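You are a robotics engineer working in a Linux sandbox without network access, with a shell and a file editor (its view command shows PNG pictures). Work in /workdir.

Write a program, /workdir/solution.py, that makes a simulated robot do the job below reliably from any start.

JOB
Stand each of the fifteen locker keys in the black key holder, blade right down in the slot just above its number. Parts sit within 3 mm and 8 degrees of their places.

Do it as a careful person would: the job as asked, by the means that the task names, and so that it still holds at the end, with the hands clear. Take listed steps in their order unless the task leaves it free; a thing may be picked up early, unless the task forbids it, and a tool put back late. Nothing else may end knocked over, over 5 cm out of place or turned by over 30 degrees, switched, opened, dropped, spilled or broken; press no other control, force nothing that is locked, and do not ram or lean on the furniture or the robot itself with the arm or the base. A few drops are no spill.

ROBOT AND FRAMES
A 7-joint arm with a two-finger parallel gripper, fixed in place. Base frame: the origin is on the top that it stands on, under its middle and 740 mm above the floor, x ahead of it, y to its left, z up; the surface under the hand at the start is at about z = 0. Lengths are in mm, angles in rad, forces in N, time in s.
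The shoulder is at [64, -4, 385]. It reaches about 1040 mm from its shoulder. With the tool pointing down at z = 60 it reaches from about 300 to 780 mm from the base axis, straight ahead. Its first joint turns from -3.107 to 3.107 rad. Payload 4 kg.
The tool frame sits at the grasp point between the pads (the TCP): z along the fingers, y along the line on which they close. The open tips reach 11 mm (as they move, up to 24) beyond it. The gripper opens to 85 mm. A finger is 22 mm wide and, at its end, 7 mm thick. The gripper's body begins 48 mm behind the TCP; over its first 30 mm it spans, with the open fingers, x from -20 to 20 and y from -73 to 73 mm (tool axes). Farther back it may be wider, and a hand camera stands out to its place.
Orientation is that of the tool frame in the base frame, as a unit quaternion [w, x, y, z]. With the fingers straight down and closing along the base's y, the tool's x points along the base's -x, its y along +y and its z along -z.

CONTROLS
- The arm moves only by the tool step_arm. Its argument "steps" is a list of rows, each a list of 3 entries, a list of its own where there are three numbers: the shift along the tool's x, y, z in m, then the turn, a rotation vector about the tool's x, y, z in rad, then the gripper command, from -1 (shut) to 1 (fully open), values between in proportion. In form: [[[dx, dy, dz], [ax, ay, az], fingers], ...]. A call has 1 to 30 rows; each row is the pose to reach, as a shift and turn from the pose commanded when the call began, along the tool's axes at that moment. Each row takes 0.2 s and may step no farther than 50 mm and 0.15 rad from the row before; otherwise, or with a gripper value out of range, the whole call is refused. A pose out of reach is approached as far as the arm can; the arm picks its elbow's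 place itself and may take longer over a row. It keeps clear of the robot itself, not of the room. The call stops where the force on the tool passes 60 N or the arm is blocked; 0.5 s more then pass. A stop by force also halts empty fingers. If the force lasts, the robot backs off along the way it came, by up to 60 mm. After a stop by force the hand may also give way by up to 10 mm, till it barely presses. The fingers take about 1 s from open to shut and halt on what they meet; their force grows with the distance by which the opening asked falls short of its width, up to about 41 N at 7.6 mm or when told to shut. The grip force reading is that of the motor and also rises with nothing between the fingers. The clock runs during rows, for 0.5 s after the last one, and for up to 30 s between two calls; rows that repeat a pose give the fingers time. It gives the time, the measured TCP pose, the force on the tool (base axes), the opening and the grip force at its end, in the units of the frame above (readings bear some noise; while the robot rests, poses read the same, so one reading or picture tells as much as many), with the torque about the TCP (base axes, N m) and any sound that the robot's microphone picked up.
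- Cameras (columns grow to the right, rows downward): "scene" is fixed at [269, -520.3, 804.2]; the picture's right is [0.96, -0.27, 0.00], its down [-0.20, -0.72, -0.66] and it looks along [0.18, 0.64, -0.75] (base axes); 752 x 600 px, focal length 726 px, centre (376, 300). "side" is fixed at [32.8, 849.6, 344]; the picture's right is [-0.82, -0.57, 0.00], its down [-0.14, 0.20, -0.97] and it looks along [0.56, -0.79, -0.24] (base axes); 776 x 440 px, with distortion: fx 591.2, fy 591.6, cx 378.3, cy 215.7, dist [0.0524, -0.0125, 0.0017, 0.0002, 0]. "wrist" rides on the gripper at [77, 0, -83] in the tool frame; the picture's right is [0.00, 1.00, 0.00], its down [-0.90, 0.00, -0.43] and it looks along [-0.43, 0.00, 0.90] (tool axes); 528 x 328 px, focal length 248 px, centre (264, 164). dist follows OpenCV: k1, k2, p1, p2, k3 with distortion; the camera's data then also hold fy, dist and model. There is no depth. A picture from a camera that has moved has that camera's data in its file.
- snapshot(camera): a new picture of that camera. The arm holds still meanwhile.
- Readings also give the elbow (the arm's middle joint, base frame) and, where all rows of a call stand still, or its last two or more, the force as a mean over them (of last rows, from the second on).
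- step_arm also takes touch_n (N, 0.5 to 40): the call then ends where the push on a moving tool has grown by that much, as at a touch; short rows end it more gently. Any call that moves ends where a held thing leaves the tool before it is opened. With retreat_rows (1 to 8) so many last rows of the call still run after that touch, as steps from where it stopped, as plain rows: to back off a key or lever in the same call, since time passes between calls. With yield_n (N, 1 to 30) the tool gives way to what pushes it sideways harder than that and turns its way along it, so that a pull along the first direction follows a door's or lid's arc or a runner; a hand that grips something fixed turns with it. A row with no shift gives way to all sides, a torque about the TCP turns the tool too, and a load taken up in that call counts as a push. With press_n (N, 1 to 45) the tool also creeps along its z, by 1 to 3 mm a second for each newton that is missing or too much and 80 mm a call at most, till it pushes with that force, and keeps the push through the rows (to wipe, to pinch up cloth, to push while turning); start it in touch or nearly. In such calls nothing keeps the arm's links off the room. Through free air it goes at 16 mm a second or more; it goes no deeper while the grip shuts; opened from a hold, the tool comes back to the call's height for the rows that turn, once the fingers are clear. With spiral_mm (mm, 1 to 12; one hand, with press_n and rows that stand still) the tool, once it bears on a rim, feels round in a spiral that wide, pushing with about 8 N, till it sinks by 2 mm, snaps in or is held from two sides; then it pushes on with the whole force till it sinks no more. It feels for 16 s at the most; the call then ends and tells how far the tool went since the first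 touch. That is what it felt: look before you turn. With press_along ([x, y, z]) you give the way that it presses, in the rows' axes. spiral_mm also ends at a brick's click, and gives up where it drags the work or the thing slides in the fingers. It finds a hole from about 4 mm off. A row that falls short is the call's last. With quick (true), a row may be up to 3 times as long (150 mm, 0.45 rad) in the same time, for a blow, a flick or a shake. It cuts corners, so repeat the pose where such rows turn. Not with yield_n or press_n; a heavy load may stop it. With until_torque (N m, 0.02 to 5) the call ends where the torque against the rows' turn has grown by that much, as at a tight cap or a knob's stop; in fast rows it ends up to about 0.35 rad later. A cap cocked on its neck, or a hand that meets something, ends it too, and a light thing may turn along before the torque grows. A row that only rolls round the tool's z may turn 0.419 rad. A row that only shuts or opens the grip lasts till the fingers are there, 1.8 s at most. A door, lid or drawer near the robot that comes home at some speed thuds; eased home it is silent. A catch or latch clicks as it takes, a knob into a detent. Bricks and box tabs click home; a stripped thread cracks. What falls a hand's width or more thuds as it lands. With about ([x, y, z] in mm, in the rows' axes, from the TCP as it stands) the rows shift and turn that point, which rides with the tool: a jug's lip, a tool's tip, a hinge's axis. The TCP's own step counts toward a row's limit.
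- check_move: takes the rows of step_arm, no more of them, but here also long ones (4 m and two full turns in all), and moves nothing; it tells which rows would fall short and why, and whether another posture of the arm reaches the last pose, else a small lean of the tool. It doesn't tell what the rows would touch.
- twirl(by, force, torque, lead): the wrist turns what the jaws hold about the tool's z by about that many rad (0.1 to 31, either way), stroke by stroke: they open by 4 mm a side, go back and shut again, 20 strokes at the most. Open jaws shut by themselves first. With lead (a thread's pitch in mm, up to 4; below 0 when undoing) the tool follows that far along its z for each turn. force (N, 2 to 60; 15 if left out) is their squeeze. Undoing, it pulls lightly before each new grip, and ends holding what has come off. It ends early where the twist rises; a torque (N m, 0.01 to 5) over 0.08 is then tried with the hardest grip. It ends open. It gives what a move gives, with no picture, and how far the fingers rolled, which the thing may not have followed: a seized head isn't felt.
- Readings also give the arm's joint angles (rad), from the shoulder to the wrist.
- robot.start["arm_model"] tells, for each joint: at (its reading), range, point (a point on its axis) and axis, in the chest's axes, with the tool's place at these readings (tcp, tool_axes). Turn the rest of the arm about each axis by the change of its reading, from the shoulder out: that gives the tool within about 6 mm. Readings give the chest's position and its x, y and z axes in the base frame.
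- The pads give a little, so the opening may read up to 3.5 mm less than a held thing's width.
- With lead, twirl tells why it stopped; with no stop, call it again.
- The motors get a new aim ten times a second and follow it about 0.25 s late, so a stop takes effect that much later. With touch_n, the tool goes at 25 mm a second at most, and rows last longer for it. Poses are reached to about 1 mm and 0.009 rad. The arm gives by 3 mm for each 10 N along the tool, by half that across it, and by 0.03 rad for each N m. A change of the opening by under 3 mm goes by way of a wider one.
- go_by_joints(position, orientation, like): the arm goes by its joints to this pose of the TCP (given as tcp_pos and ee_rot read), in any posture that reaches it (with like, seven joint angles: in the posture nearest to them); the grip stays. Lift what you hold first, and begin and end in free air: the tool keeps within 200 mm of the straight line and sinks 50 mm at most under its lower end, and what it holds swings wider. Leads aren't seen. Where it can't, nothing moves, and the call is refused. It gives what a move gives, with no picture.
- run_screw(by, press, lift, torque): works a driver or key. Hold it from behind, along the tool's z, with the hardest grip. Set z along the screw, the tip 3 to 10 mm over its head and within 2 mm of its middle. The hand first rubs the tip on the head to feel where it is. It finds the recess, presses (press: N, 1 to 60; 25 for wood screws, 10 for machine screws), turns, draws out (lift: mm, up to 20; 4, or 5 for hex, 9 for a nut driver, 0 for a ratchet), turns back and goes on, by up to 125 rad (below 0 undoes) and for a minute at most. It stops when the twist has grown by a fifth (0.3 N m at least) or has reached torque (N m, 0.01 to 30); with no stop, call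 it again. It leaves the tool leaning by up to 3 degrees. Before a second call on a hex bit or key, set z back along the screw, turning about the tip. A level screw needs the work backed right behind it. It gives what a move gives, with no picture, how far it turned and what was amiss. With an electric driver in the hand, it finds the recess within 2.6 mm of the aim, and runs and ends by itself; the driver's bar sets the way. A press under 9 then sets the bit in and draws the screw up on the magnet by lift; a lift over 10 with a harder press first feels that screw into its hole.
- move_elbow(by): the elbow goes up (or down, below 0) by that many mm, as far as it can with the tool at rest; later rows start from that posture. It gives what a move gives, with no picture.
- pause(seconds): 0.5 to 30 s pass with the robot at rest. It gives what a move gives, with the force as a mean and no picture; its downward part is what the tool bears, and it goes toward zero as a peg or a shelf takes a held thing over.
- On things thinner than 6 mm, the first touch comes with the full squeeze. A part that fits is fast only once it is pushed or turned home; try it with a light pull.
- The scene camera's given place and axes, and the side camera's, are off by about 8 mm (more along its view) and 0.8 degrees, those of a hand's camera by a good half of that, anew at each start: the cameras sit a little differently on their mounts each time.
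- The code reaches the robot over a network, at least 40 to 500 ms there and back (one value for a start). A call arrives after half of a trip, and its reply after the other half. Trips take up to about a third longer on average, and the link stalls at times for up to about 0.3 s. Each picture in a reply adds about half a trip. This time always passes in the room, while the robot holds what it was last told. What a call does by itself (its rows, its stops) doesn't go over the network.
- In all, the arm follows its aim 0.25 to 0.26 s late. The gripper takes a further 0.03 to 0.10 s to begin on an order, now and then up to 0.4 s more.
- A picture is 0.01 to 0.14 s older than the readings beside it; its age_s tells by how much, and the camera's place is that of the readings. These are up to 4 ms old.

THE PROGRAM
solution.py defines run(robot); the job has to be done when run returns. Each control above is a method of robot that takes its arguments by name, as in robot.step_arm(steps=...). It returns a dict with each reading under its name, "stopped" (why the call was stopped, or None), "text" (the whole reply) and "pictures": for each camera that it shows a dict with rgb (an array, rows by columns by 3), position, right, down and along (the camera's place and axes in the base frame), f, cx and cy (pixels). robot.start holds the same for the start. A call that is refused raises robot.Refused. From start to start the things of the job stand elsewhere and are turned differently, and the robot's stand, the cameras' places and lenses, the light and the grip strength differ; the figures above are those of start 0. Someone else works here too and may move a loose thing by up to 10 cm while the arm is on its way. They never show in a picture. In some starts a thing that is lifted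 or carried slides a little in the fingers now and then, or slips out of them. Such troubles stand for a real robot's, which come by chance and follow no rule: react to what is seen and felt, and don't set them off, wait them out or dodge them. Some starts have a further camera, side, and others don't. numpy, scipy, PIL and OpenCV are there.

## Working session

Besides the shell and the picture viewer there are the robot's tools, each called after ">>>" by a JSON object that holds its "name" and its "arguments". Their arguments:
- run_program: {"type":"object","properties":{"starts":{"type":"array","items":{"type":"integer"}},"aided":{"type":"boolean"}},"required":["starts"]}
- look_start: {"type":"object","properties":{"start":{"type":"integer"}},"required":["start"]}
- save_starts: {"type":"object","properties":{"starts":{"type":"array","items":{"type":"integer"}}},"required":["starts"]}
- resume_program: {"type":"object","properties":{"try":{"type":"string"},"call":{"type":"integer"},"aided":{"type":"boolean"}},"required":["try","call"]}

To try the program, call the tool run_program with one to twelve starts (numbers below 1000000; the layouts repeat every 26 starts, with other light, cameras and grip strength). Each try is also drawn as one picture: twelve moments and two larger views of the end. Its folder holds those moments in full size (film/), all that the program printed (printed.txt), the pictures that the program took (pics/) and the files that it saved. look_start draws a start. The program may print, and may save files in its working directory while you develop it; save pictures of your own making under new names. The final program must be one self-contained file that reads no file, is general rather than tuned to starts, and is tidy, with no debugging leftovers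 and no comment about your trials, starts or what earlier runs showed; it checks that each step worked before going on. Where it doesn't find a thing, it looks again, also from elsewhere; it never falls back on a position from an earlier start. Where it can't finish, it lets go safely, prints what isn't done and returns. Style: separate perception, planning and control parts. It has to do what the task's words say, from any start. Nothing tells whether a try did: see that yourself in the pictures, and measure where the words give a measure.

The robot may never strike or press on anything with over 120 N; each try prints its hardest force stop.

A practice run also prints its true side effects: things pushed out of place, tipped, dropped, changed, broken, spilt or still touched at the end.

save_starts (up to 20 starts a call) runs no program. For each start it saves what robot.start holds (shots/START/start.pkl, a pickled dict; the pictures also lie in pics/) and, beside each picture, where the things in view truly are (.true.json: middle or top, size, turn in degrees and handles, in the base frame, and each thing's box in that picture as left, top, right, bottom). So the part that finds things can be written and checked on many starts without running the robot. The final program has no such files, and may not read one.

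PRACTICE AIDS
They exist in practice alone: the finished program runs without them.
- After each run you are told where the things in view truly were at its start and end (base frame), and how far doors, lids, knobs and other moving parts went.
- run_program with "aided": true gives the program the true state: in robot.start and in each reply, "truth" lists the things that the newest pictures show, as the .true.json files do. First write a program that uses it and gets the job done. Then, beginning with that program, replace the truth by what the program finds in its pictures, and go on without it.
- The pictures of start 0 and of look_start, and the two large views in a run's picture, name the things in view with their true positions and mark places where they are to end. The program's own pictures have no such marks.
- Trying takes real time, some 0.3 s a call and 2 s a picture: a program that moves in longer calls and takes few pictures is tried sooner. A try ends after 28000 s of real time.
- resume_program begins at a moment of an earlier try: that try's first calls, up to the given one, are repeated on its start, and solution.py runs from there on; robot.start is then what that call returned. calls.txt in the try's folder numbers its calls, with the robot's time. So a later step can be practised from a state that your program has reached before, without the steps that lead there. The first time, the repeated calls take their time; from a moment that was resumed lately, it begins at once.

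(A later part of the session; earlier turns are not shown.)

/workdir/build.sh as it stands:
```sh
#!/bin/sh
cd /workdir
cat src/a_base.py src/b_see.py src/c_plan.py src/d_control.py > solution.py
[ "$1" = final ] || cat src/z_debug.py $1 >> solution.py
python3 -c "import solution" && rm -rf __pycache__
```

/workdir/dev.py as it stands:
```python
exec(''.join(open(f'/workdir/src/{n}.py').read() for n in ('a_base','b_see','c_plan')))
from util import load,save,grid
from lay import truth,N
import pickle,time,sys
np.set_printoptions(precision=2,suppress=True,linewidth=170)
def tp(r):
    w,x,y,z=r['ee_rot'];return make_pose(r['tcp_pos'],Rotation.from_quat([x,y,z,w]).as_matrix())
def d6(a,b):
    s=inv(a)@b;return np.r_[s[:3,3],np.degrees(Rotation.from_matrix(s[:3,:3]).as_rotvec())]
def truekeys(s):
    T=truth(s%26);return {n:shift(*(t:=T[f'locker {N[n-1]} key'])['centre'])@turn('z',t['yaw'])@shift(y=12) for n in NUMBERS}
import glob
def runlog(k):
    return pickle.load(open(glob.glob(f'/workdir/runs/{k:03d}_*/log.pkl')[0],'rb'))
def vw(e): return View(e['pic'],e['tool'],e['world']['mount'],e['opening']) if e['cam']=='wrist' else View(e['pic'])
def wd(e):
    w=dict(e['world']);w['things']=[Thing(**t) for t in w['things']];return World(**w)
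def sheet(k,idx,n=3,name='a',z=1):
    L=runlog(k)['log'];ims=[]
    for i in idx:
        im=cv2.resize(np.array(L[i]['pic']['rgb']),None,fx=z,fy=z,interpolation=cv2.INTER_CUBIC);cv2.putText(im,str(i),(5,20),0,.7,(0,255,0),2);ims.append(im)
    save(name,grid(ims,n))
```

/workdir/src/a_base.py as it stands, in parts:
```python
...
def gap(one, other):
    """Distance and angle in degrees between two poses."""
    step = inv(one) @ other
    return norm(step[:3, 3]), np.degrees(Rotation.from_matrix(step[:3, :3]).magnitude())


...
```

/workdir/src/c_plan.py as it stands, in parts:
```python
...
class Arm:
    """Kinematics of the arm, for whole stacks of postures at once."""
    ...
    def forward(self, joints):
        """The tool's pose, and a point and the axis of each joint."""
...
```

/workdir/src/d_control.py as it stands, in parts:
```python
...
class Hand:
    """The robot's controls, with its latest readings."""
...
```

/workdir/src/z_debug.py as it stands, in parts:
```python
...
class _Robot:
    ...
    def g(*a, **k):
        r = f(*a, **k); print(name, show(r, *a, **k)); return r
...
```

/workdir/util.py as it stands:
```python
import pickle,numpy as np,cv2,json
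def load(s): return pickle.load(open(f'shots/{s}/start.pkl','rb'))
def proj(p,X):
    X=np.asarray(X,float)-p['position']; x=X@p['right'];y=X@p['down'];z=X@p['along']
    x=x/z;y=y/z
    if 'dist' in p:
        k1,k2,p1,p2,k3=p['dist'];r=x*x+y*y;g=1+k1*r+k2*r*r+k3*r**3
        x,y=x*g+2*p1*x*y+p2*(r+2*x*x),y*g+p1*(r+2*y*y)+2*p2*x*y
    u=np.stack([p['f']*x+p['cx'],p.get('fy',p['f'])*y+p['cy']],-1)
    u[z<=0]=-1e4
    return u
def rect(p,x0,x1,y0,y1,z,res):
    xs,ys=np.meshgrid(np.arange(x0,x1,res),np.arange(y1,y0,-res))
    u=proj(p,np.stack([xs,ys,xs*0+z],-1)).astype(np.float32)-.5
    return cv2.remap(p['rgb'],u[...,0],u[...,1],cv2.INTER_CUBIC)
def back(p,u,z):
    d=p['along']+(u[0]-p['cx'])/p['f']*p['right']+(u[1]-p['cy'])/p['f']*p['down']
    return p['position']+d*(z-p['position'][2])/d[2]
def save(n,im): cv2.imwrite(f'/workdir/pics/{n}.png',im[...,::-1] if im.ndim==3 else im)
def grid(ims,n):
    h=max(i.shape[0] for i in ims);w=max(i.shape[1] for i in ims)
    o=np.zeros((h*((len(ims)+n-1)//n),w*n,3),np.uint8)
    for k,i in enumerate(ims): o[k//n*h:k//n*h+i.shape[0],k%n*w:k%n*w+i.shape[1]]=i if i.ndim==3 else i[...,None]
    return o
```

```bash
cd /workdir && cat runs/007_start0/printed.txt | cut -c1-220
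```

```text
ok  [ 0.76  0.56 -0.15  1.6   0.09  0.99  2.2 ] -> [ 0.76  0.67  0.41  2.11 -1.03  0.43 -0.44] dq 0.00 False [-0.12  0.27 -0.01 -0.12 -0.06 -0.14] 2.6
ok  [ 0.76  0.67  0.41  2.11 -1.03  0.43 -0.44] -> [ 0.61  0.68  0.08  2.07 -2.01 -0.35  0.65] dq 0.05 False [-0.03  0.24  0.61  0.05 -0.01 -0.03] 1.5
ok  [ 0.58  0.68  0.03  2.07 -1.96 -0.38  0.6 ] -> [ 0.61  0.68  0.08  2.07 -2.01 -0.35  0.65] dq 0.05 False [ 0.07  0.05  0.36  0.1   0.09 -0.02] 0.3
ok  [ 0.58  0.68  0.03  2.07 -1.96 -0.38  0.6 ] -> [ 0.76  0.67  0.41  2.11 -1.03  0.43 -0.44] dq 0.01 False [ 0.39 -0.02 -0.3   0.3   0.   -0.01] 1.3
ok  [ 0.76  0.67  0.41  2.12 -1.04  0.43 -0.43] -> [ 0.15  0.8  -0.1   2.07 -1.7   0.39 -0.47] dq 0.00 False [ 0.78 -0.29  0.36 -0.06 -0.01 -0.07] 1.1
ok  [ 0.15  0.8  -0.1   2.07 -1.7   0.39 -0.47] -> [-0.14  0.88 -0.74  1.85 -2.18 -0.63  0.43] dq 0.01 False [ 0.44  0.37  0.09 -0.05  0.14  0.19] 1.1
ok  [-0.14  0.88 -0.74  1.85 -2.18 -0.63  0.42] -> [-0.14  0.88 -0.74  1.85 -2.18 -0.63  0.43] dq 0.01 False [ 0.23  0.04 -0.06 -0.05  0.14  0.19] 0.5
ok  [-0.14  0.88 -0.74  1.85 -2.18 -0.63  0.42] -> [ 0.15  0.8  -0.1   2.07 -1.7   0.39 -0.47] dq 0.00 False [-0.5   0.16  0.2  -0.03 -0.03  0.02] 1.2
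ok  [ 0.15  0.8  -0.1   2.07 -1.7   0.39 -0.47] -> [ 0.58  0.4  -0.37  1.71 -1.12  0.74  0.11] dq 0.03 False [-0.76 -0.2   0.26 -0.18 -0.05 -0.41] 0.8
ok  [ 0.56  0.41 -0.4   1.71 -1.1   0.73  0.1 ] -> [ 0.64  0.46  0.35  2.03 -2.1   0.64 -0.47] dq 0.02 False [-0.12 -0.43  0.15 -0.27 -0.26  0.21] 1.3
ok  [ 0.62  0.46  0.33  2.02 -2.09  0.64 -0.46] -> [ 0.64  0.39  0.29  1.92 -1.74 -0.14 -0.47] dq 0.02 False [ 0.34  0.2   0.28 -0.21 -0.15  0.03] 1.0
ok  [ 0.62  0.38  0.28  1.92 -1.76 -0.14 -0.45] -> [ 0.27  0.48  0.12  1.95 -1.64  0.89  0.48] dq 0.02 False [-0.24  0.13 -0.09  0.02  0.16 -0.09] 1.4
ok  [ 0.29  0.48  0.14  1.95 -1.65  0.9   0.48] -> [ 0.61  0.48  0.15  1.86 -1.94  0.4   0.03] dq 0.01 False [-0.6  -0.12  0.15  0.19  0.02  0.02] 0.8
ok  [ 0.6   0.48  0.14  1.86 -1.95  0.39  0.04] -> [ 0.39  0.45  0.31  2.07 -1.67  0.13 -0.18] dq 0.05 False [ 0.9  -0.08 -0.71  0.23 -0.27 -0.07] 0.9
ok  [ 0.39  0.45  0.32  2.08 -1.72  0.14 -0.13] -> [ 0.56  0.42 -0.09  2.06 -1.83  0.22 -0.42] dq 0.03 False [ 1.4  -0.41 -0.05  0.22  0.04 -0.2 ] 0.8
ok  [ 0.58  0.41 -0.06  2.06 -1.84  0.23 -0.41] -> [ 0.7   0.51 -0.21  2.05 -2.03 -0.29 -0.35] dq 0.02 False [-0.4  -0.28 -0.23 -0.01  0.12  0.15] 1.0
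ok  [ 0.68  0.51 -0.23  2.05 -2.02 -0.31 -0.36] -> [ 0.47  0.51 -0.22  1.72 -1.61 -0.54 -0.41] dq 0.01 False [ 0.16  0.19  0.67 -0.18  0.01 -0.09] 1.1
ok  [ 0.48  0.51 -0.21  1.72 -1.62 -0.54 -0.4 ] -> [ 0.55  0.41  0.14  1.78 -0.97 -0.24 -0.39] dq 0.02 False [-0.48  0.82  0.85  0.08 -0.14  0.15] 1.0
ok  [ 0.54  0.41  0.13  1.78 -0.95 -0.24 -0.41] -> [ 0.58  0.54 -0.05  2.08 -1.5  -0.13  0.12] dq 0.06 False [-0.07 -0.61 -0.23  0.24  0.19  0.14] 1.3
ok  [ 0.59  0.53 -0.03  2.09 -1.45 -0.13  0.06] -> [ 0.8   0.54 -0.03  2.   -1.5   0.05  0.29] dq 0.10 False [-0.8  -0.14  0.28 -0.1   0.39  0.08] 0.5
ok  [ 0.79  0.54 -0.06  2.   -1.41  0.03  0.18] -> [ 0.45  0.5   0.17  2.07 -1.96  0.41  0.43] dq 0.01 False [ 0.37 -0.3  -0.08  0.   -0.07  0.11] 0.8
ok  [ 0.45  0.5   0.17  2.07 -1.95  0.41  0.41] -> [ 0.78  0.35  0.29  2.09 -0.95 -0.63  0.47] dq 0.00 False [ 0.42 -0.5  -0.4   0.2  -0.04 -0.09] 1.6
ok  [ 0.78  0.35  0.29  2.09 -0.95 -0.63  0.47] -> [ 0.73  0.51 -0.02  1.79 -1.14  0.76 -0.23] dq 0.03 False [ 0.08 -0.33  0.42 -0.05  0.27  0.  ] 1.7
ok  [ 0.71  0.51 -0.05  1.79 -1.12  0.74 -0.25] -> [ 0.52  0.44  0.34  1.72 -1.22  0.21 -0.47] dq 0.03 False [-0.85  0.13  0.3  -0.02  0.14  0.03] 1.3
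ok  [ 0.52  0.44  0.33  1.72 -1.19  0.2  -0.5 ] -> [ 0.63  0.35  0.21  1.91 -0.99 -0.78  0.34] dq 0.02 False [-0.85 -0.4  -0.19 -0.04 -0.   -0.13] 1.3
ok  [ 0.65  0.35  0.23  1.91 -0.99 -0.78  0.34] -> [ 0.24  0.42 -0.06  2.09 -1.43 -0.43 -0.26] dq 0.02 False [-0.87  0.86 -0.35 -0.04  0.1  -0.2 ] 1.2
ok  [ 0.26  0.42 -0.03  2.09 -1.42 -0.43 -0.26] -> [ 0.73  0.4  -0.3   1.82 -1.4   0.1   0.31] dq 0.14 False [-0.49 -0.3   0.61 -0.3   0.18 -0.06] 1.0
ok  [ 0.72  0.4  -0.33  1.81 -1.25  0.08  0.17] -> [ 0.54  0.41 -0.07  2.03 -1.35  0.83 -0.13] dq 0.03 False [-0.19 -0.64  0.21 -0.17 -0.05 -0.15] 1.6
ok  [ 0.51  0.41 -0.1   2.02 -1.34  0.82 -0.14] -> [ 0.53  0.47  0.28  1.76 -1.61  0.74 -0.46] dq 0.02 False [ 0.42 -0.48  0.23 -0.26  0.18  0.18] 0.7
ok  [ 0.55  0.47  0.3   1.75 -1.6   0.75 -0.48] -> [ 0.69  0.43  0.26  1.7  -1.66 -0.76  0.15] dq 0.01 False [-0.22  0.46 -0.34 -0.04 -0.08 -0.12] 1.9
ok  [ 0.69  0.43  0.26  1.71 -1.66 -0.76  0.15] -> [ 0.36  0.49  0.36  1.75 -1.06 -0.79 -0.12] dq 0.00 False [ 0.41 -0.01 -0.3   0.01 -0.14 -0.17] 1.1
ok  [ 0.36  0.49  0.36  1.75 -1.06 -0.79 -0.12] -> [ 0.46  0.45  0.38  2.01 -1.73 -0.41  0.36] dq 0.02 False [-0.87  0.13 -0.67 -0.11  0.    0.04] 0.9
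ok  [ 0.45  0.45  0.36  2.01 -1.74 -0.43  0.37] -> [ 0.6  0.8  0.   1.8 -0.3  0.9  0. ] dq 0.02 False [ 0.23 -0.45  0.54  0.04 -0.04  0.25] 1.9
105.4 [-0.05  0.09 -1.49] [ 0.3   0.31  0.25  0.04 -0.04  0.25] [ 0.25  0.18  0.29  0.04 -0.04  0.25] [-0.13  0.02  0.4   0.   -0.05  0.32]
107.5 [1.65 0.92 1.07] [ 0.15  0.1  -0.01  0.04 -0.04  0.25] [ 0.15  0.1  -0.01  0.04 -0.04  0.25] [-0.59 -0.06  0.51  0.02 -0.14  0.22]
109.6 [0.48 9.17 3.71] [-0.05  0.    1.42  0.09 -0.14  0.36] [ 0.12 -0.37  0.98  0.04 -0.04  0.25] [ 0.24 -0.05  0.63  0.09  0.    0.38]
111.8 [ 0.61 -0.15 -1.47] [ 0.14 -0.63  0.96  0.04 -0.04  0.25] [ 0.06 -0.66  1.    0.04 -0.04  0.25] [ 0.5  -0.17  0.94  0.06 -0.01  0.3 ]
113.7 [ 1.03 -1.93 -0.24] [ 0.41 -0.12  1.03 -0.07 -0.06  0.27] [ 0.3   0.05  0.94  0.04 -0.04  0.25] [-0.06 -0.06  1.27  0.01 -0.11  0.27]
116.1 [ -2.05 -10.43   6.13] [ 0.02 -0.57  0.28 -0.07 -0.06  0.27] [ 0.12 -0.53  0.02  0.04 -0.04  0.25] [ 0.1  -0.77 -0.17  0.06 -0.04  0.2 ]
118.0 [-0.2  -0.44  0.52] [ 0.36 -0.08 -0.41  0.04 -0.04  0.25] [ 0.36 -0.08 -0.41  0.04 -0.04  0.25] [ 0.3  -0.33 -0.69  0.06 -0.04  0.2 ]
120.2 [-0.48  1.39  0.35] [ 0.58 -0.48  0.27  0.04 -0.04  0.25] [ 0.67 -0.56  0.14  0.04 -0.04  0.25] [ 0.12 -0.18  0.51  0.03 -0.12  0.33]
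122.9 [ -4.74 -19.44 -13.08] [-0.89 -0.03  0.45 -0.07 -0.06  0.27] [-0.77  0.24  0.69  0.04 -0.04  0.25] [-1.4   0.47  0.24  0.03 -0.08  0.25]
125.0 [ 1.09 -0.05 -0.28] [-0.7  -0.02  0.45  0.04 -0.04  0.25] [-0.73 -0.03  0.36  0.04 -0.04  0.25] [-1.26 -0.05  0.17  0.06 -0.09  0.32]
127.0 [ 1.64 -1.28 -0.59] [-0.28  0.03  0.42 -0.07 -0.06  0.27] [-0.36  0.1   0.55  0.04 -0.04  0.25] [-0.6  -0.41  0.53  0.08 -0.07  0.25]
129.2 [-4.73  5.86 -6.64] [-0.35  0.06  0.58  0.04 -0.04  0.25] [-0.27  0.09  0.77  0.04 -0.04  0.25] [0.36 0.53 0.   0.02 0.09 0.33]
131.1 [-0.61 -1.61  0.73] [ 0.2   0.03  0.37 -0.07 -0.06  0.27] [ 0.16  0.13  0.37  0.04 -0.04  0.25] [ 0.18 -0.15 -0.25  0.09  0.03  0.26]
133.2 [ 0.81 -0.48  0.16] [-0.02 -0.12  0.19  0.04 -0.04  0.25] [ 0.03 -0.1   0.06  0.04 -0.04  0.25] [-0.32 -0.56 -0.07  0.06 -0.05  0.19]
135.1 [-12.93  -4.72  13.78] [ 0.61 -0.49 -0.24 -0.07 -0.06  0.27] [ 0.61 -0.38 -0.15  0.04 -0.04  0.25] [ 0.96 -0.59 -0.44  0.12 -0.02  0.39]
137.3 [ 0.14  2.31 -0.79] [ 0.27 -0.85 -0.78  0.04 -0.04  0.25] [ 0.35 -0.93 -0.69  0.04 -0.04  0.25] [ 0.67 -0.8  -0.93  0.11  0.03  0.33]
139.2 [ 0.58 -0.2   0.57] [ 0.13 -0.47 -0.25  0.04 -0.04  0.25] [ 0.13 -0.58 -0.34  0.04 -0.04  0.25] [ 0.03 -0.74 -0.62  0.11 -0.04  0.31]
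141.3 [-0.07 -5.61 -8.68] [ 0.46  0.32 -0.35  0.04 -0.04  0.25] [ 0.41  0.41 -0.13  0.04 -0.04  0.25] [ 0.15  0.37 -0.62  0.06 -0.03  0.32]
```

```bash
cd /workdir && python3 - <<'E'
from dev import *
d=load(0);st={k:(np.array(d[k]).tolist() if k!='arm_model' else {a:np.array(b).tolist() for a,b in d[k].items()}) for k in ('arm_model','chest position','chest axes')}
open('src/p2.py','w').write(f'''
_ST={st!r}
def run(robot):
    print(robot.start.keys())
    hand=Hand(robot);arm=Arm(_ST);hand.grip=-1
    def go(q,like=True):
        q=np.array(q,float);t=time.time();q0=hand.joints
        try: s=hand.go(arm.forward(q)[0],q);print('ok ',q0,'->',q,f'dq {{np.abs(hand.joints-q).max():.2f}}',s,round(time.time()-t,1));return True
        except robot.Refused as e:
            P=arm.forward(np.linspace(q0,q,15))[0]
            print('REF',q0,'->',q,e,round(time.time()-t,1),'sink',P[[0,-1],2,3].min()-P[:,2,3].min());return False
    a=hand.joints;b=np.array([0.61,0.68,0.08,2.07,-2.01,-0.35,0.65])
    for f in (1,1.2,.9,.75,.5,.25):
        if go(a+f*(b-a)): break
    go(b);go(a)
    rng=np.random.default_rng(0)
    for k in range(10):
        go(b+rng.normal(0,.02,7));go(a)
    for k in range(24):
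        go(np.array([.5,.45,0,1.9,-1.5,0,0])+rng.uniform(-1,1,7)*[.3,.1,.4,.2,.6,.9,.5])
''')
E
./build.sh src/p2.py
```

```text
(no output)
```

>>> {"name": "resume_program", "arguments": {"try": "006_start0", "call": 120, "aided": true}}

```text
start 0: the program ran to its end; ended at 266 s after 51 calls; force stops 0; side effects: locker key3 is still touched; picture: runs/008_start0/film.png
truly, at the start (base frame, mm): locker one key middle [335.0, 61.0, 6.0], turned -141.0 degrees; locker two key middle [554.0, 361.0, 6.0], turned -133.0 degrees; locker three key middle [663.0, 316.0, 6.0], turned -125.0 degrees; locker four key middle [502.0, 268.0, 6.0], turned 157.0 degrees; locker five key middle [408.0, -60.0, 6.0], turned -136.0 degrees; locker six key middle [464.0, -107.0, 6.0], turned -153.0 degrees; locker seven key middle [848.0, 214.0, 6.0], turned -159.0 degrees; locker eight key middle [452.0, -186.0, 6.0], turned -159.0 degrees; locker nine key middle [793.0, 79.0, 6.0], turned -108.0 degrees; locker ten key middle [355.0, -85.0, 6.0], turned -135.0 degrees; locker eleven key middle [379.0, 131.0, 6.0], turned -73.0 degrees; locker twelve key middle [810.0, 298.0, 6.0], turned -101.0 degrees; locker thirteen key middle [281.0, -50.0, 6.0], turned -141.0 degrees; locker fourteen key middle [425.0, 208.0, 6.0], turned 149.0 degrees; locker fifteen key middle [744.0, 221.0, 6.0], turned -133.0 degrees
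truly, at the end (base frame, mm): locker one key middle [690.0, 122.0, 35.0], turned -135.0 degrees; locker two key middle [653.0, 85.0, 35.0], turned -135.0 degrees; locker three key middle [776.0, 30.0, 454.0], turned -128.0 degrees; locker four key middle [502.0, 268.0, 6.0], turned 157.0 degrees; locker five key middle [408.0, -60.0, 6.0], turned -136.0 degrees; locker six key middle [464.0, -107.0, 6.0], turned -153.0 degrees; locker seven key middle [848.0, 214.0, 6.0], turned -159.0 degrees; locker eight key middle [452.0, -186.0, 6.0], turned -159.0 degrees; locker nine key middle [793.0, 79.0, 6.0], turned -108.0 degrees; locker ten key middle [355.0, -85.0, 6.0], turned -135.0 degrees; locker eleven key middle [379.0, 131.0, 6.0], turned -73.0 degrees; locker twelve key middle [810.0, 298.0, 6.0], turned -101.0 degrees; locker thirteen key middle [281.0, -50.0, 6.0], turned -141.0 degrees; locker fourteen key middle [425.0, 208.0, 6.0], turned 149.0 degrees; locker fifteen key middle [744.0, 221.0, 6.0], turned -133.0 degrees
 1.79 -1.14  0.76 -0.23] dq 0.01 False 1.9
ok  [ 0.72  0.51 -0.03  1.79 -1.13  0.76 -0.24] -> [ 0.52  0.44  0.34  1.72 -1.22  0.21 -0.47] dq 0.01 False 2.1
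ok  [ 0.53  0.44  0.36  1.71 -1.21  0.22 -0.48] -> [ 0.63  0.35  0.21  1.91 -0.99 -0.78  0.34] dq 0.01 False 2.9
ok  [ 0.64  0.36  0.22  1.9  -0.99 -0.78  0.35] -> [ 0.24  0.42 -0.06  2.09 -1.43 -0.43 -0.26] dq 0.02 False 2.0
REF [ 0.26  0.42 -0.03  2.08 -1.44 -0.43 -0.24] -> [ 0.73  0.4  -0.3   1.82 -1.4   0.1   0.31] it found no way there; nothing moved 0.2 sink 0.0
REF [ 0.26  0.42 -0.03  2.08 -1.44 -0.43 -0.24] -> [ 0.54  0.41 -0.07  2.03 -1.35  0.83 -0.13] it found no way there; nothing moved 0.2 sink 20.8024961291178
REF [ 0.26  0.42 -0.03  2.08 -1.44 -0.43 -0.24] -> [ 0.53  0.47  0.28  1.76 -1.61  0.74 -0.46] it found no way there; nothing moved 0.2 sink 3.1614129216363835
ok  [ 0.26  0.42 -0.03  2.08 -1.44 -0.43 -0.24] -> [ 0.69  0.43  0.26  1.7  -1.66 -0.76  0.15] dq 0.02 False 1.3
ok  [ 0.68  0.43  0.25  1.7  -1.66 -0.77  0.15] -> [ 0.36  0.49  0.36  1.75 -1.06 -0.79 -0.12] dq 0.01 False 1.9
ok  [ 0.37  0.49  0.37  1.75 -1.06 -0.79 -0.13] -> [ 0.46  0.45  0.38  2.01 -1.73 -0.41  0.36] dq 0.02 False 1.6
ok  [ 0.44  0.44  0.36  2.01 -1.71 -0.42  0.35] -> [ 0.73  0.45 -0.12  2.1  -1.72 -0.57  0.38] dq 0.01 False 1.4
REF [ 0.73  0.45 -0.13  2.09 -1.73 -0.58  0.39] -> [ 0.69  0.48  0.37  2.07 -1.2   0.65 -0.25] it found no way there; nothing moved 0.2 sink 0.9500062312554292
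REF [ 0.73  0.45 -0.13  2.09 -1.73 -0.58  0.39] -> [ 0.28  0.48  0.17  1.77 -1.63  0.74  0.06] it found no way there; nothing moved 0.2 sink 0.9690992261521387
REF [ 0.73  0.45 -0.13  2.09 -1.73 -0.58  0.39] -> [ 0.55  0.39  0.02  1.91 -1.99  0.87  0.07] it found no way there; nothing moved 0.2 sink 4.347344642789949
ok  [ 0.73  0.45 -0.13  2.09 -1.73 -0.58  0.39] -> [ 0.2   0.5   0.38  1.94 -1.72 -0.56  0.17] dq 0.03 False 1.7
ok  [ 0.18  0.5   0.35  1.93 -1.71 -0.58  0.17] -> [ 0.32  0.47  0.08  2.08 -2.01 -0.    0.24] dq 0.30 False 3.3
ok  [ 0.34  0.47  0.11  2.09 -1.72  0.01 -0.06] -> [ 0.31  0.43 -0.35  1.99 -1.99 -0.19  0.37] dq 0.02 False 1.8
REF [ 0.3   0.43 -0.35  1.99 -2.01 -0.19  0.39] -> [ 0.48  0.53  0.21  2.07 -1.95 -0.77 -0.43] it found no way there; nothing moved 0.2 sink 25.88206101161279
ok  [ 0.3   0.43 -0.35  1.99 -2.01 -0.19  0.39] -> [ 0.72  0.48 -0.    1.77 -1.29 -0.33  0.21] dq 0.01 False 2.3
ok  [ 0.73  0.48  0.01  1.77 -1.29 -0.33  0.2 ] -> [ 0.48  0.45  0.23  1.74 -1.41 -0.54  0.31] dq 0.01 False 1.7
```

```bash
cd /workdir && cat runs/008*/printed.txt | cut -c1-320
```

```text
dict_keys(['stopped', 'text', 'time', 'tcp_pos', 'ee_rot', 'ft_force', 'torque', 'gripper_width', 'grasp_force', 'joint angles', 'elbow', 'chest position', 'chest axes', 'truth', 'pictures', 'arm_model'])
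REF [ 0.75  0.67  0.41  2.11 -1.02  0.43 -0.45] -> [ 0.61  0.68  0.08  2.07 -2.01 -0.35  0.65] it found no way there; nothing moved 0.3 sink 0.0
REF [ 0.75  0.67  0.41  2.11 -1.02  0.43 -0.45] -> [ 0.58  0.68  0.01  2.06 -2.21 -0.51  0.87] it found no way there; nothing moved 0.3 sink 0.0
REF [ 0.75  0.67  0.41  2.11 -1.02  0.43 -0.45] -> [ 0.62  0.68  0.11  2.07 -1.91 -0.27  0.54] it found no way there; nothing moved 0.3 sink 0.0
REF [ 0.75  0.67  0.41  2.11 -1.02  0.43 -0.45] -> [ 0.65  0.68  0.16  2.08 -1.76 -0.16  0.38] it found no way there; nothing moved 0.2 sink 0.0
ok  [ 0.75  0.67  0.41  2.11 -1.02  0.43 -0.45] -> [ 0.68  0.68  0.24  2.09 -1.51  0.04  0.1 ] dq 0.09 False 1.5
REF [ 0.64  0.67  0.19  2.09 -1.42  0.01  0.02] -> [ 0.61  0.68  0.08  2.07 -2.01 -0.35  0.65] it found no way there; nothing moved 0.2 sink 0.0
ok  [ 0.64  0.67  0.19  2.09 -1.42  0.01  0.02] -> [ 0.75  0.67  0.41  2.11 -1.02  0.43 -0.45] dq 0.01 False 1.8
REF [ 0.76  0.67  0.42  2.11 -1.02  0.43 -0.45] -> [ 0.61  0.68  0.09  2.07 -2.02 -0.34  0.68] it found no way there; nothing moved 0.3 sink 0.0
ok  [ 0.76  0.67  0.42  2.11 -1.02  0.43 -0.45] -> [ 0.75  0.67  0.41  2.11 -1.02  0.43 -0.45] dq 0.01 False 0.6
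REF [ 0.77  0.67  0.42  2.11 -1.02  0.43 -0.45] -> [ 0.63  0.67  0.05  2.06 -2.01 -0.4   0.65] it found no way there; nothing moved 0.3 sink 0.0
ok  [ 0.77  0.67  0.42  2.11 -1.02  0.43 -0.45] -> [ 0.75  0.67  0.41  2.11 -1.02  0.43 -0.45] dq 0.01 False 0.6
REF [ 0.77  0.67  0.42  2.11 -1.02  0.43 -0.45] -> [ 0.59  0.67  0.07  2.06 -2.   -0.33  0.65] it found no way there; nothing moved 0.2 sink 0.0
ok  [ 0.77  0.67  0.42  2.11 -1.02  0.43 -0.45] -> [ 0.75  0.67  0.41  2.11 -1.02  0.43 -0.45] dq 0.01 False 0.6
REF [ 0.77  0.67  0.42  2.11 -1.02  0.43 -0.45] -> [ 0.64  0.67  0.09  2.09 -2.01 -0.36  0.63] it found no way there; nothing moved 0.2 sink 0.0
ok  [ 0.77  0.67  0.42  2.11 -1.02  0.43 -0.45] -> [ 0.75  0.67  0.41  2.11 -1.02  0.43 -0.45] dq 0.01 False 0.6
REF [ 0.77  0.67  0.42  2.11 -1.02  0.43 -0.45] -> [ 0.6   0.68  0.06  2.07 -2.01 -0.34  0.65] it found no way there; nothing moved 0.2 sink 0.0
ok  [ 0.77  0.67  0.42  2.11 -1.02  0.43 -0.45] -> [ 0.75  0.67  0.41  2.11 -1.02  0.43 -0.45] dq 0.01 False 0.6
REF [ 0.77  0.67  0.42  2.11 -1.02  0.43 -0.45] -> [ 0.62  0.67  0.08  2.09 -1.98 -0.38  0.68] it found no way there; nothing moved 0.5 sink 0.0
ok  [ 0.77  0.67  0.42  2.11 -1.02  0.43 -0.45] -> [ 0.75  0.67  0.41  2.11 -1.02  0.43 -0.45] dq 0.01 False 0.5
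REF [ 0.77  0.67  0.42  2.11 -1.02  0.43 -0.45] -> [ 0.64  0.7   0.09  2.06 -1.98 -0.31  0.69] it found no way there; nothing moved 0.2 sink 0.0
ok  [ 0.77  0.67  0.42  2.11 -1.02  0.43 -0.45] -> [ 0.75  0.67  0.41  2.11 -1.02  0.43 -0.45] dq 0.01 False 0.5
REF [ 0.77  0.67  0.42  2.11 -1.02  0.43 -0.45] -> [ 0.64  0.69  0.06  2.07 -2.   -0.38  0.66] it found no way there; nothing moved 0.2 sink 0.0
ok  [ 0.77  0.67  0.42  2.11 -1.02  0.43 -0.45] -> [ 0.75  0.67  0.41  2.11 -1.02  0.43 -0.45] dq 0.01 False 0.5
REF [ 0.77  0.67  0.42  2.11 -1.02  0.43 -0.45] -> [ 0.62  0.69  0.06  2.06 -2.02 -0.37  0.68] it found no way there; nothing moved 0.2 sink 0.0
ok  [ 0.77  0.67  0.42  2.11 -1.02  0.43 -0.45] -> [ 0.75  0.67  0.41  2.11 -1.02  0.43 -0.45] dq 0.01 False 0.6
REF [ 0.77  0.67  0.42  2.11 -1.02  0.43 -0.45] -> [ 0.6   0.69  0.07  2.1  -1.98 -0.34  0.61] it found no way there; nothing moved 0.2 sink 0.0
ok  [ 0.77  0.67  0.42  2.11 -1.02  0.43 -0.45] -> [ 0.75  0.67  0.41  2.11 -1.02  0.43 -0.45] dq 0.01 False 0.6
REF [ 0.77  0.67  0.42  2.11 -1.02  0.43 -0.45] -> [ 0.58  0.54 -0.05  2.08 -1.5  -0.13  0.12] it found no way there; nothing moved 0.2 sink 0.0
ok  [ 0.77  0.67  0.42  2.11 -1.02  0.43 -0.45] -> [ 0.8   0.54 -0.03  2.   -1.5   0.05  0.29] dq 0.08 False 2.0
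ok  [ 0.78  0.54 -0.06  2.   -1.43  0.04  0.21] -> [ 0.45  0.5   0.17  2.07 -1.96  0.41  0.43] dq 0.02 False 1.6
REF [ 0.45  0.5   0.18  2.07 -1.95  0.42  0.41] -> [ 0.78  0.35  0.29  2.09 -0.95 -0.63  0.47] it found no way there; nothing moved 0.2 sink 17.02037134280647
ok  [ 0.45  0.5   0.18  2.07 -1.95  0.42  0.41] -> [ 0.73  0.51 -0.02  1.79 -1.14  0.76 -0.23] dq 0.01 False 1.9
ok  [ 0.72  0.51 -0.03  1.79 -1.13  0.76 -0.24] -> [ 0.52  0.44  0.34  1.72 -1.22  0.21 -0.47] dq 0.01 False 2.1
ok  [ 0.53  0.44  0.36  1.71 -1.21  0.22 -0.48] -> [ 0.63  0.35  0.21  1.91 -0.99 -0.78  0.34] dq 0.01 False 2.9
ok  [ 0.64  0.36  0.22  1.9  -0.99 -0.78  0.35] -> [ 0.24  0.42 -0.06  2.09 -1.43 -0.43 -0.26] dq 0.02 False 2.0
REF [ 0.26  0.42 -0.03  2.08 -1.44 -0.43 -0.24] -> [ 0.73  0.4  -0.3   1.82 -1.4   0.1   0.31] it found no way there; nothing moved 0.2 sink 0.0
REF [ 0.26  0.42 -0.03  2.08 -1.44 -0.43 -0.24] -> [ 0.54  0.41 -0.07  2.03 -1.35  0.83 -0.13] it found no way there; nothing moved 0.2 sink 20.8024961291178
REF [ 0.26  0.42 -0.03  2.08 -1.44 -0.43 -0.24] -> [ 0.53  0.47  0.28  1.76 -1.61  0.74 -0.46] it found no way there; nothing moved 0.2 sink 3.1614129216363835
ok  [ 0.26  0.42 -0.03  2.08 -1.44 -0.43 -0.24] -> [ 0.69  0.43  0.26  1.7  -1.66 -0.76  0.15] dq 0.02 False 1.3
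ok  [ 0.68  0.43  0.25  1.7  -1.66 -0.77  0.15] -> [ 0.36  0.49  0.36  1.75 -1.06 -0.79 -0.12] dq 0.01 False 1.9
ok  [ 0.37  0.49  0.37  1.75 -1.06 -0.79 -0.13] -> [ 0.46  0.45  0.38  2.01 -1.73 -0.41  0.36] dq 0.02 False 1.6
ok  [ 0.44  0.44  0.36  2.01 -1.71 -0.42  0.35] -> [ 0.73  0.45 -0.12  2.1  -1.72 -0.57  0.38] dq 0.01 False 1.4
REF [ 0.73  0.45 -0.13  2.09 -1.73 -0.58  0.39] -> [ 0.69  0.48  0.37  2.07 -1.2   0.65 -0.25] it found no way there; nothing moved 0.2 sink 0.9500062312554292
REF [ 0.73  0.45 -0.13  2.09 -1.73 -0.58  0.39] -> [ 0.28  0.48  0.17  1.77 -1.63  0.74  0.06] it found no way there; nothing moved 0.2 sink 0.9690992261521387
REF [ 0.73  0.45 -0.13  2.09 -1.73 -0.58  0.39] -> [ 0.55  0.39  0.02  1.91 -1.99  0.87  0.07] it found no way there; nothing moved 0.2 sink 4.347344642789949
ok  [ 0.73  0.45 -0.13  2.09 -1.73 -0.58  0.39] -> [ 0.2   0.5   0.38  1.94 -1.72 -0.56  0.17] dq 0.03 False 1.7
ok  [ 0.18  0.5   0.35  1.93 -1.71 -0.58  0.17] -> [ 0.32  0.47  0.08  2.08 -2.01 -0.    0.24] dq 0.30 False 3.3
ok  [ 0.34  0.47  0.11  2.09 -1.72  0.01 -0.06] -> [ 0.31  0.43 -0.35  1.99 -1.99 -0.19  0.37] dq 0.02 False 1.8
REF [ 0.3   0.43 -0.35  1.99 -2.01 -0.19  0.39] -> [ 0.48  0.53  0.21  2.07 -1.95 -0.77 -0.43] it found no way there; nothing moved 0.2 sink 25.88206101161279
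ok  [ 0.3   0.43 -0.35  1.99 -2.01 -0.19  0.39] -> [ 0.72  0.48 -0.    1.77 -1.29 -0.33  0.21] dq 0.01 False 2.3
ok  [ 0.73  0.48  0.01  1.77 -1.29 -0.33  0.2 ] -> [ 0.48  0.45  0.23  1.74 -1.41 -0.54  0.31] dq 0.01 False 1.7
```

```bash
cd /workdir && cat > t.py <<'E'
from dev import *
import re
arm=Arm(load(0));R=[]
for l in open(glob.glob('runs/008*/printed.txt')[0]):
    m=re.findall(r'\[([-\d. ]+)\]',l)
    if len(m)<2: continue
    a,b=[np.array(x.split(),float) for x in m[:2]]
    if np.abs(a-b).max()<.1: continue
    T=arm.forward(np.linspace(a,b,21))[0];g=T[:,2,:3]
    ang=lambda u,v:np.degrees(np.arccos((u@v).clip(-1,1)))
    up=np.array([-np.sin(np.radians(36)),0,-np.cos(np.radians(36))])
    R.append(f"{l[:3]} tilt end {ang(g,g[0])[-1]:.0f} max {ang(g,g[0]).max():.0f} rot {gap(T[0],T[-1])[1]:.0f} d {gap(T[0],T[-1])[0]:.0f} keytilt {ang(g,up)[::5].round()} ztilt {ang(g,np.array([0,0,-1.]))[::5].round()} dq {(b-a).round(1)}")
print('\n'.join(sorted(R)))
E
python3 t.py
```

```text
REF tilt end 16 max 16 rot 17 d 68 keytilt [50. 54. 56. 58. 60.] ztilt [23. 25. 25. 25. 25.] dq [-0.   0.  -0.1 -0.  -0.6 -0.4  0.6]
REF tilt end 19 max 19 rot 75 d 375 keytilt [48. 48. 53. 60. 67.] ztilt [38. 33. 33. 39. 48.] dq [ 0.2  0.1  0.6  0.1  0.1 -0.6 -0.8]
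REF tilt end 24 max 24 rot 24 d 102 keytilt [33. 39. 46. 52. 56.] ztilt [11. 17. 21. 24. 25.] dq [-0.1  0.  -0.2 -0.  -0.7 -0.6  0.8]
REF tilt end 24 max 24 rot 25 d 130 keytilt [33. 38. 43. 49. 54.] ztilt [11. 17. 23. 28. 31.] dq [-0.2 -0.1 -0.5 -0.  -0.5 -0.6  0.6]
REF tilt end 26 max 26 rot 26 d 105 keytilt [33. 41. 50. 56. 58.] ztilt [11. 18. 23. 25. 24.] dq [-0.2  0.  -0.4 -0.  -1.  -0.8  1.1]
REF tilt end 26 max 26 rot 26 d 107 keytilt [33. 41. 49. 55. 59.] ztilt [11. 18. 22. 24. 24.] dq [-0.2  0.  -0.4 -0.  -1.  -0.8  1.1]
REF tilt end 26 max 26 rot 26 d 109 keytilt [33. 40. 48. 55. 59.] ztilt [11. 18. 22. 25. 25.] dq [-0.1  0.  -0.3 -0.  -0.9 -0.7  1. ]
REF tilt end 26 max 26 rot 26 d 115 keytilt [33. 41. 50. 56. 59.] ztilt [11. 18. 23. 26. 25.] dq [-0.2  0.  -0.4 -0.  -1.  -0.8  1.1]
REF tilt end 27 max 27 rot 27 d 110 keytilt [33. 42. 50. 56. 60.] ztilt [11. 18. 23. 25. 25.] dq [-0.2  0.  -0.3 -0.  -1.  -0.8  1.1]
REF tilt end 27 max 27 rot 28 d 103 keytilt [33. 42. 50. 57. 60.] ztilt [11. 18. 23. 25. 25.] dq [-0.2  0.  -0.4 -0.  -1.  -0.8  1.1]
REF tilt end 27 max 27 rot 28 d 99 keytilt [33. 41. 50. 56. 59.] ztilt [11. 18. 23. 25. 24.] dq [-0.1  0.  -0.3 -0.  -1.  -0.7  1.1]
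REF tilt end 28 max 28 rot 28 d 105 keytilt [33. 42. 50. 57. 60.] ztilt [11. 18. 23. 25. 25.] dq [-0.1  0.  -0.3 -0.  -1.  -0.8  1.1]
REF tilt end 28 max 28 rot 28 d 109 keytilt [33. 41. 50. 56. 60.] ztilt [11. 18. 23. 25. 25.] dq [-0.1  0.  -0.3 -0.  -1.  -0.8  1.1]
REF tilt end 28 max 28 rot 29 d 104 keytilt [33. 42. 51. 58. 61.] ztilt [11. 19. 24. 26. 26.] dq [-0.1  0.  -0.4 -0.  -1.  -0.8  1.1]
REF tilt end 28 max 28 rot 29 d 97 keytilt [33. 42. 51. 57. 60.] ztilt [11. 18. 23. 25. 25.] dq [-0.1  0.  -0.4 -0.  -1.  -0.8  1.1]
REF tilt end 29 max 29 rot 30 d 115 keytilt [33. 42. 51. 58. 61.] ztilt [11. 18. 23. 26. 26.] dq [-0.2  0.  -0.3 -0.  -1.  -0.8  1.1]
REF tilt end 30 max 30 rot 30 d 110 keytilt [33. 43. 53. 59. 60.] ztilt [11. 19. 24. 25. 24.] dq [-0.2  0.  -0.4 -0.  -1.2 -0.9  1.3]
REF tilt end 48 max 48 rot 87 d 515 keytilt [65. 53. 42. 36. 35.] ztilt [46. 39. 38. 44. 53.] dq [ 0.3 -0.  -0.  -0.1  0.1  1.3  0.1]
REF tilt end 49 max 49 rot 49 d 87 keytilt [71. 63. 53. 42. 29.] ztilt [40. 37. 34. 32. 31.] dq [-0.   0.   0.5 -0.   0.5  1.2 -0.6]
REF tilt end 55 max 55 rot 64 d 366 keytilt [65. 53. 43. 38. 38.] ztilt [46. 42. 44. 51. 60.] dq [ 0.3  0.   0.3 -0.3 -0.2  1.2 -0.2]
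REF tilt end 60 max 60 rot 60 d 213 keytilt [71. 62. 55. 53. 54.] ztilt [40. 38. 43. 52. 61.] dq [-0.4  0.   0.3 -0.3  0.1  1.3 -0.3]
REF tilt end 84 max 84 rot 85 d 335 keytilt [71. 57. 48. 48. 57.] ztilt [40. 36. 45. 60. 78.] dq [-0.2 -0.1  0.2 -0.2 -0.3  1.4 -0.3]
REF tilt end 85 max 85 rot 87 d 211 keytilt [ 46.  55.  70.  87. 106.] ztilt [45. 36. 39. 53. 70.] dq [ 0.3 -0.2  0.1  0.   1.  -1.   0.1]
REF tilt end 9 max 9 rot 85 d 593 keytilt [65. 63. 63. 65. 70.] ztilt [46. 45. 46. 50. 54.] dq [ 0.5 -0.  -0.3 -0.3  0.   0.5  0.6]
ok  tilt end 10 max 10 rot 38 d 352 keytilt [78. 77. 75. 73. 71.] ztilt [49. 46. 44. 42. 40.] dq [ 0.3  0.  -0.5  0.1 -0.  -0.1  0. ]
ok  tilt end 12 max 12 rot 50 d 352 keytilt [46. 45. 44. 41. 38.] ztilt [45. 47. 49. 48. 46.] dq [ 0.3  0.  -0.2 -0.3  0.8  0.3 -0.6]
ok  tilt end 13 max 13 rot 38 d 366 keytilt [84. 88. 91. 94. 97.] ztilt [58. 61. 63. 66. 68.] dq [-0.2 -0.   0.2 -0.  -0.1 -0.2  0.1]
ok  tilt end 16 max 16 rot 65 d 517 keytilt [71. 74. 77. 79. 82.] ztilt [40. 43. 47. 50. 55.] dq [-0.5  0.   0.5 -0.1  0.   0.  -0.2]
ok  tilt end 18 max 18 rot 18 d 84 keytilt [33. 37. 41. 46. 50.] ztilt [11. 15. 18. 21. 23.] dq [-0.1  0.  -0.2 -0.  -0.5 -0.4  0.6]
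ok  tilt end 18 max 18 rot 18 d 86 keytilt [50. 46. 41. 37. 33.] ztilt [23. 21. 18. 15. 11.] dq [ 0.1  0.   0.2  0.   0.4  0.4 -0.5]
ok  tilt end 21 max 21 rot 39 d 219 keytilt [54. 50. 48. 46. 46.] ztilt [34. 35. 37. 40. 44.] dq [-0.3 -0.   0.2  0.1 -0.5  0.4  0.2]
ok  tilt end 22 max 22 rot 24 d 237 keytilt [ 91.  97. 102. 108. 113.] ztilt [69. 75. 79. 84. 88.] dq [-0.3  0.1  0.1  0.1  0.6 -0.  -0.3]
ok  tilt end 22 max 22 rot 69 d 499 keytilt [38. 41. 46. 52. 58.] ztilt [46. 44. 45. 48. 53.] dq [-0.2 -0.1  0.4 -0.1 -0.1 -0.6 -0.2]
ok  tilt end 26 max 26 rot 26 d 223 keytilt [65. 72. 79. 85. 91.] ztilt [46. 52. 58. 64. 69.] dq [ 0.4  0.   0.3 -0.4 -0.2 -0.3  0.4]
ok  tilt end 27 max 27 rot 40 d 233 keytilt [33. 37. 43. 49. 54.] ztilt [11. 18. 24. 30. 34.] dq [ 0.  -0.1 -0.4 -0.1 -0.5 -0.4  0.7]
ok  tilt end 38 max 38 rot 43 d 164 keytilt [48. 57. 66. 75. 84.] ztilt [38. 41. 46. 52. 58.] dq [ 0.4  0.   0.4 -0.2  0.7 -0.1 -0.2]
ok  tilt end 40 max 40 rot 40 d 276 keytilt [113. 104.  95.  86.  78.] ztilt [88. 77. 67. 57. 48.] dq [ 0.1 -0.   0.   0.3 -0.7  0.4  0.5]
ok  tilt end 41 max 41 rot 51 d 390 keytilt [83. 72. 62. 53. 44.] ztilt [55. 46. 39. 35. 34.] dq [ 0.1 -0.  -0.3  0.2 -0.3  0.6  0.1]
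ok  tilt end 5 max 5 rot 24 d 189 keytilt [44. 45. 46. 47. 48.] ztilt [34. 35. 36. 37. 38.] dq [-0.  -0.  -0.5 -0.1 -0.3 -0.2  0.4]
ok  tilt end 61 max 61 rot 68 d 282 keytilt [118. 105.  92.  78.  64.] ztilt [84. 74. 64. 54. 45.] dq [-0.4  0.1 -0.3  0.2 -0.4  0.4 -0.6]
ok  tilt end 75 max 75 rot 75 d 165 keytilt [ 58.  74.  89. 104. 118.] ztilt [53. 58. 65. 74. 84.] dq [ 0.1 -0.1 -0.2  0.2  0.2 -1.   0.8]
```

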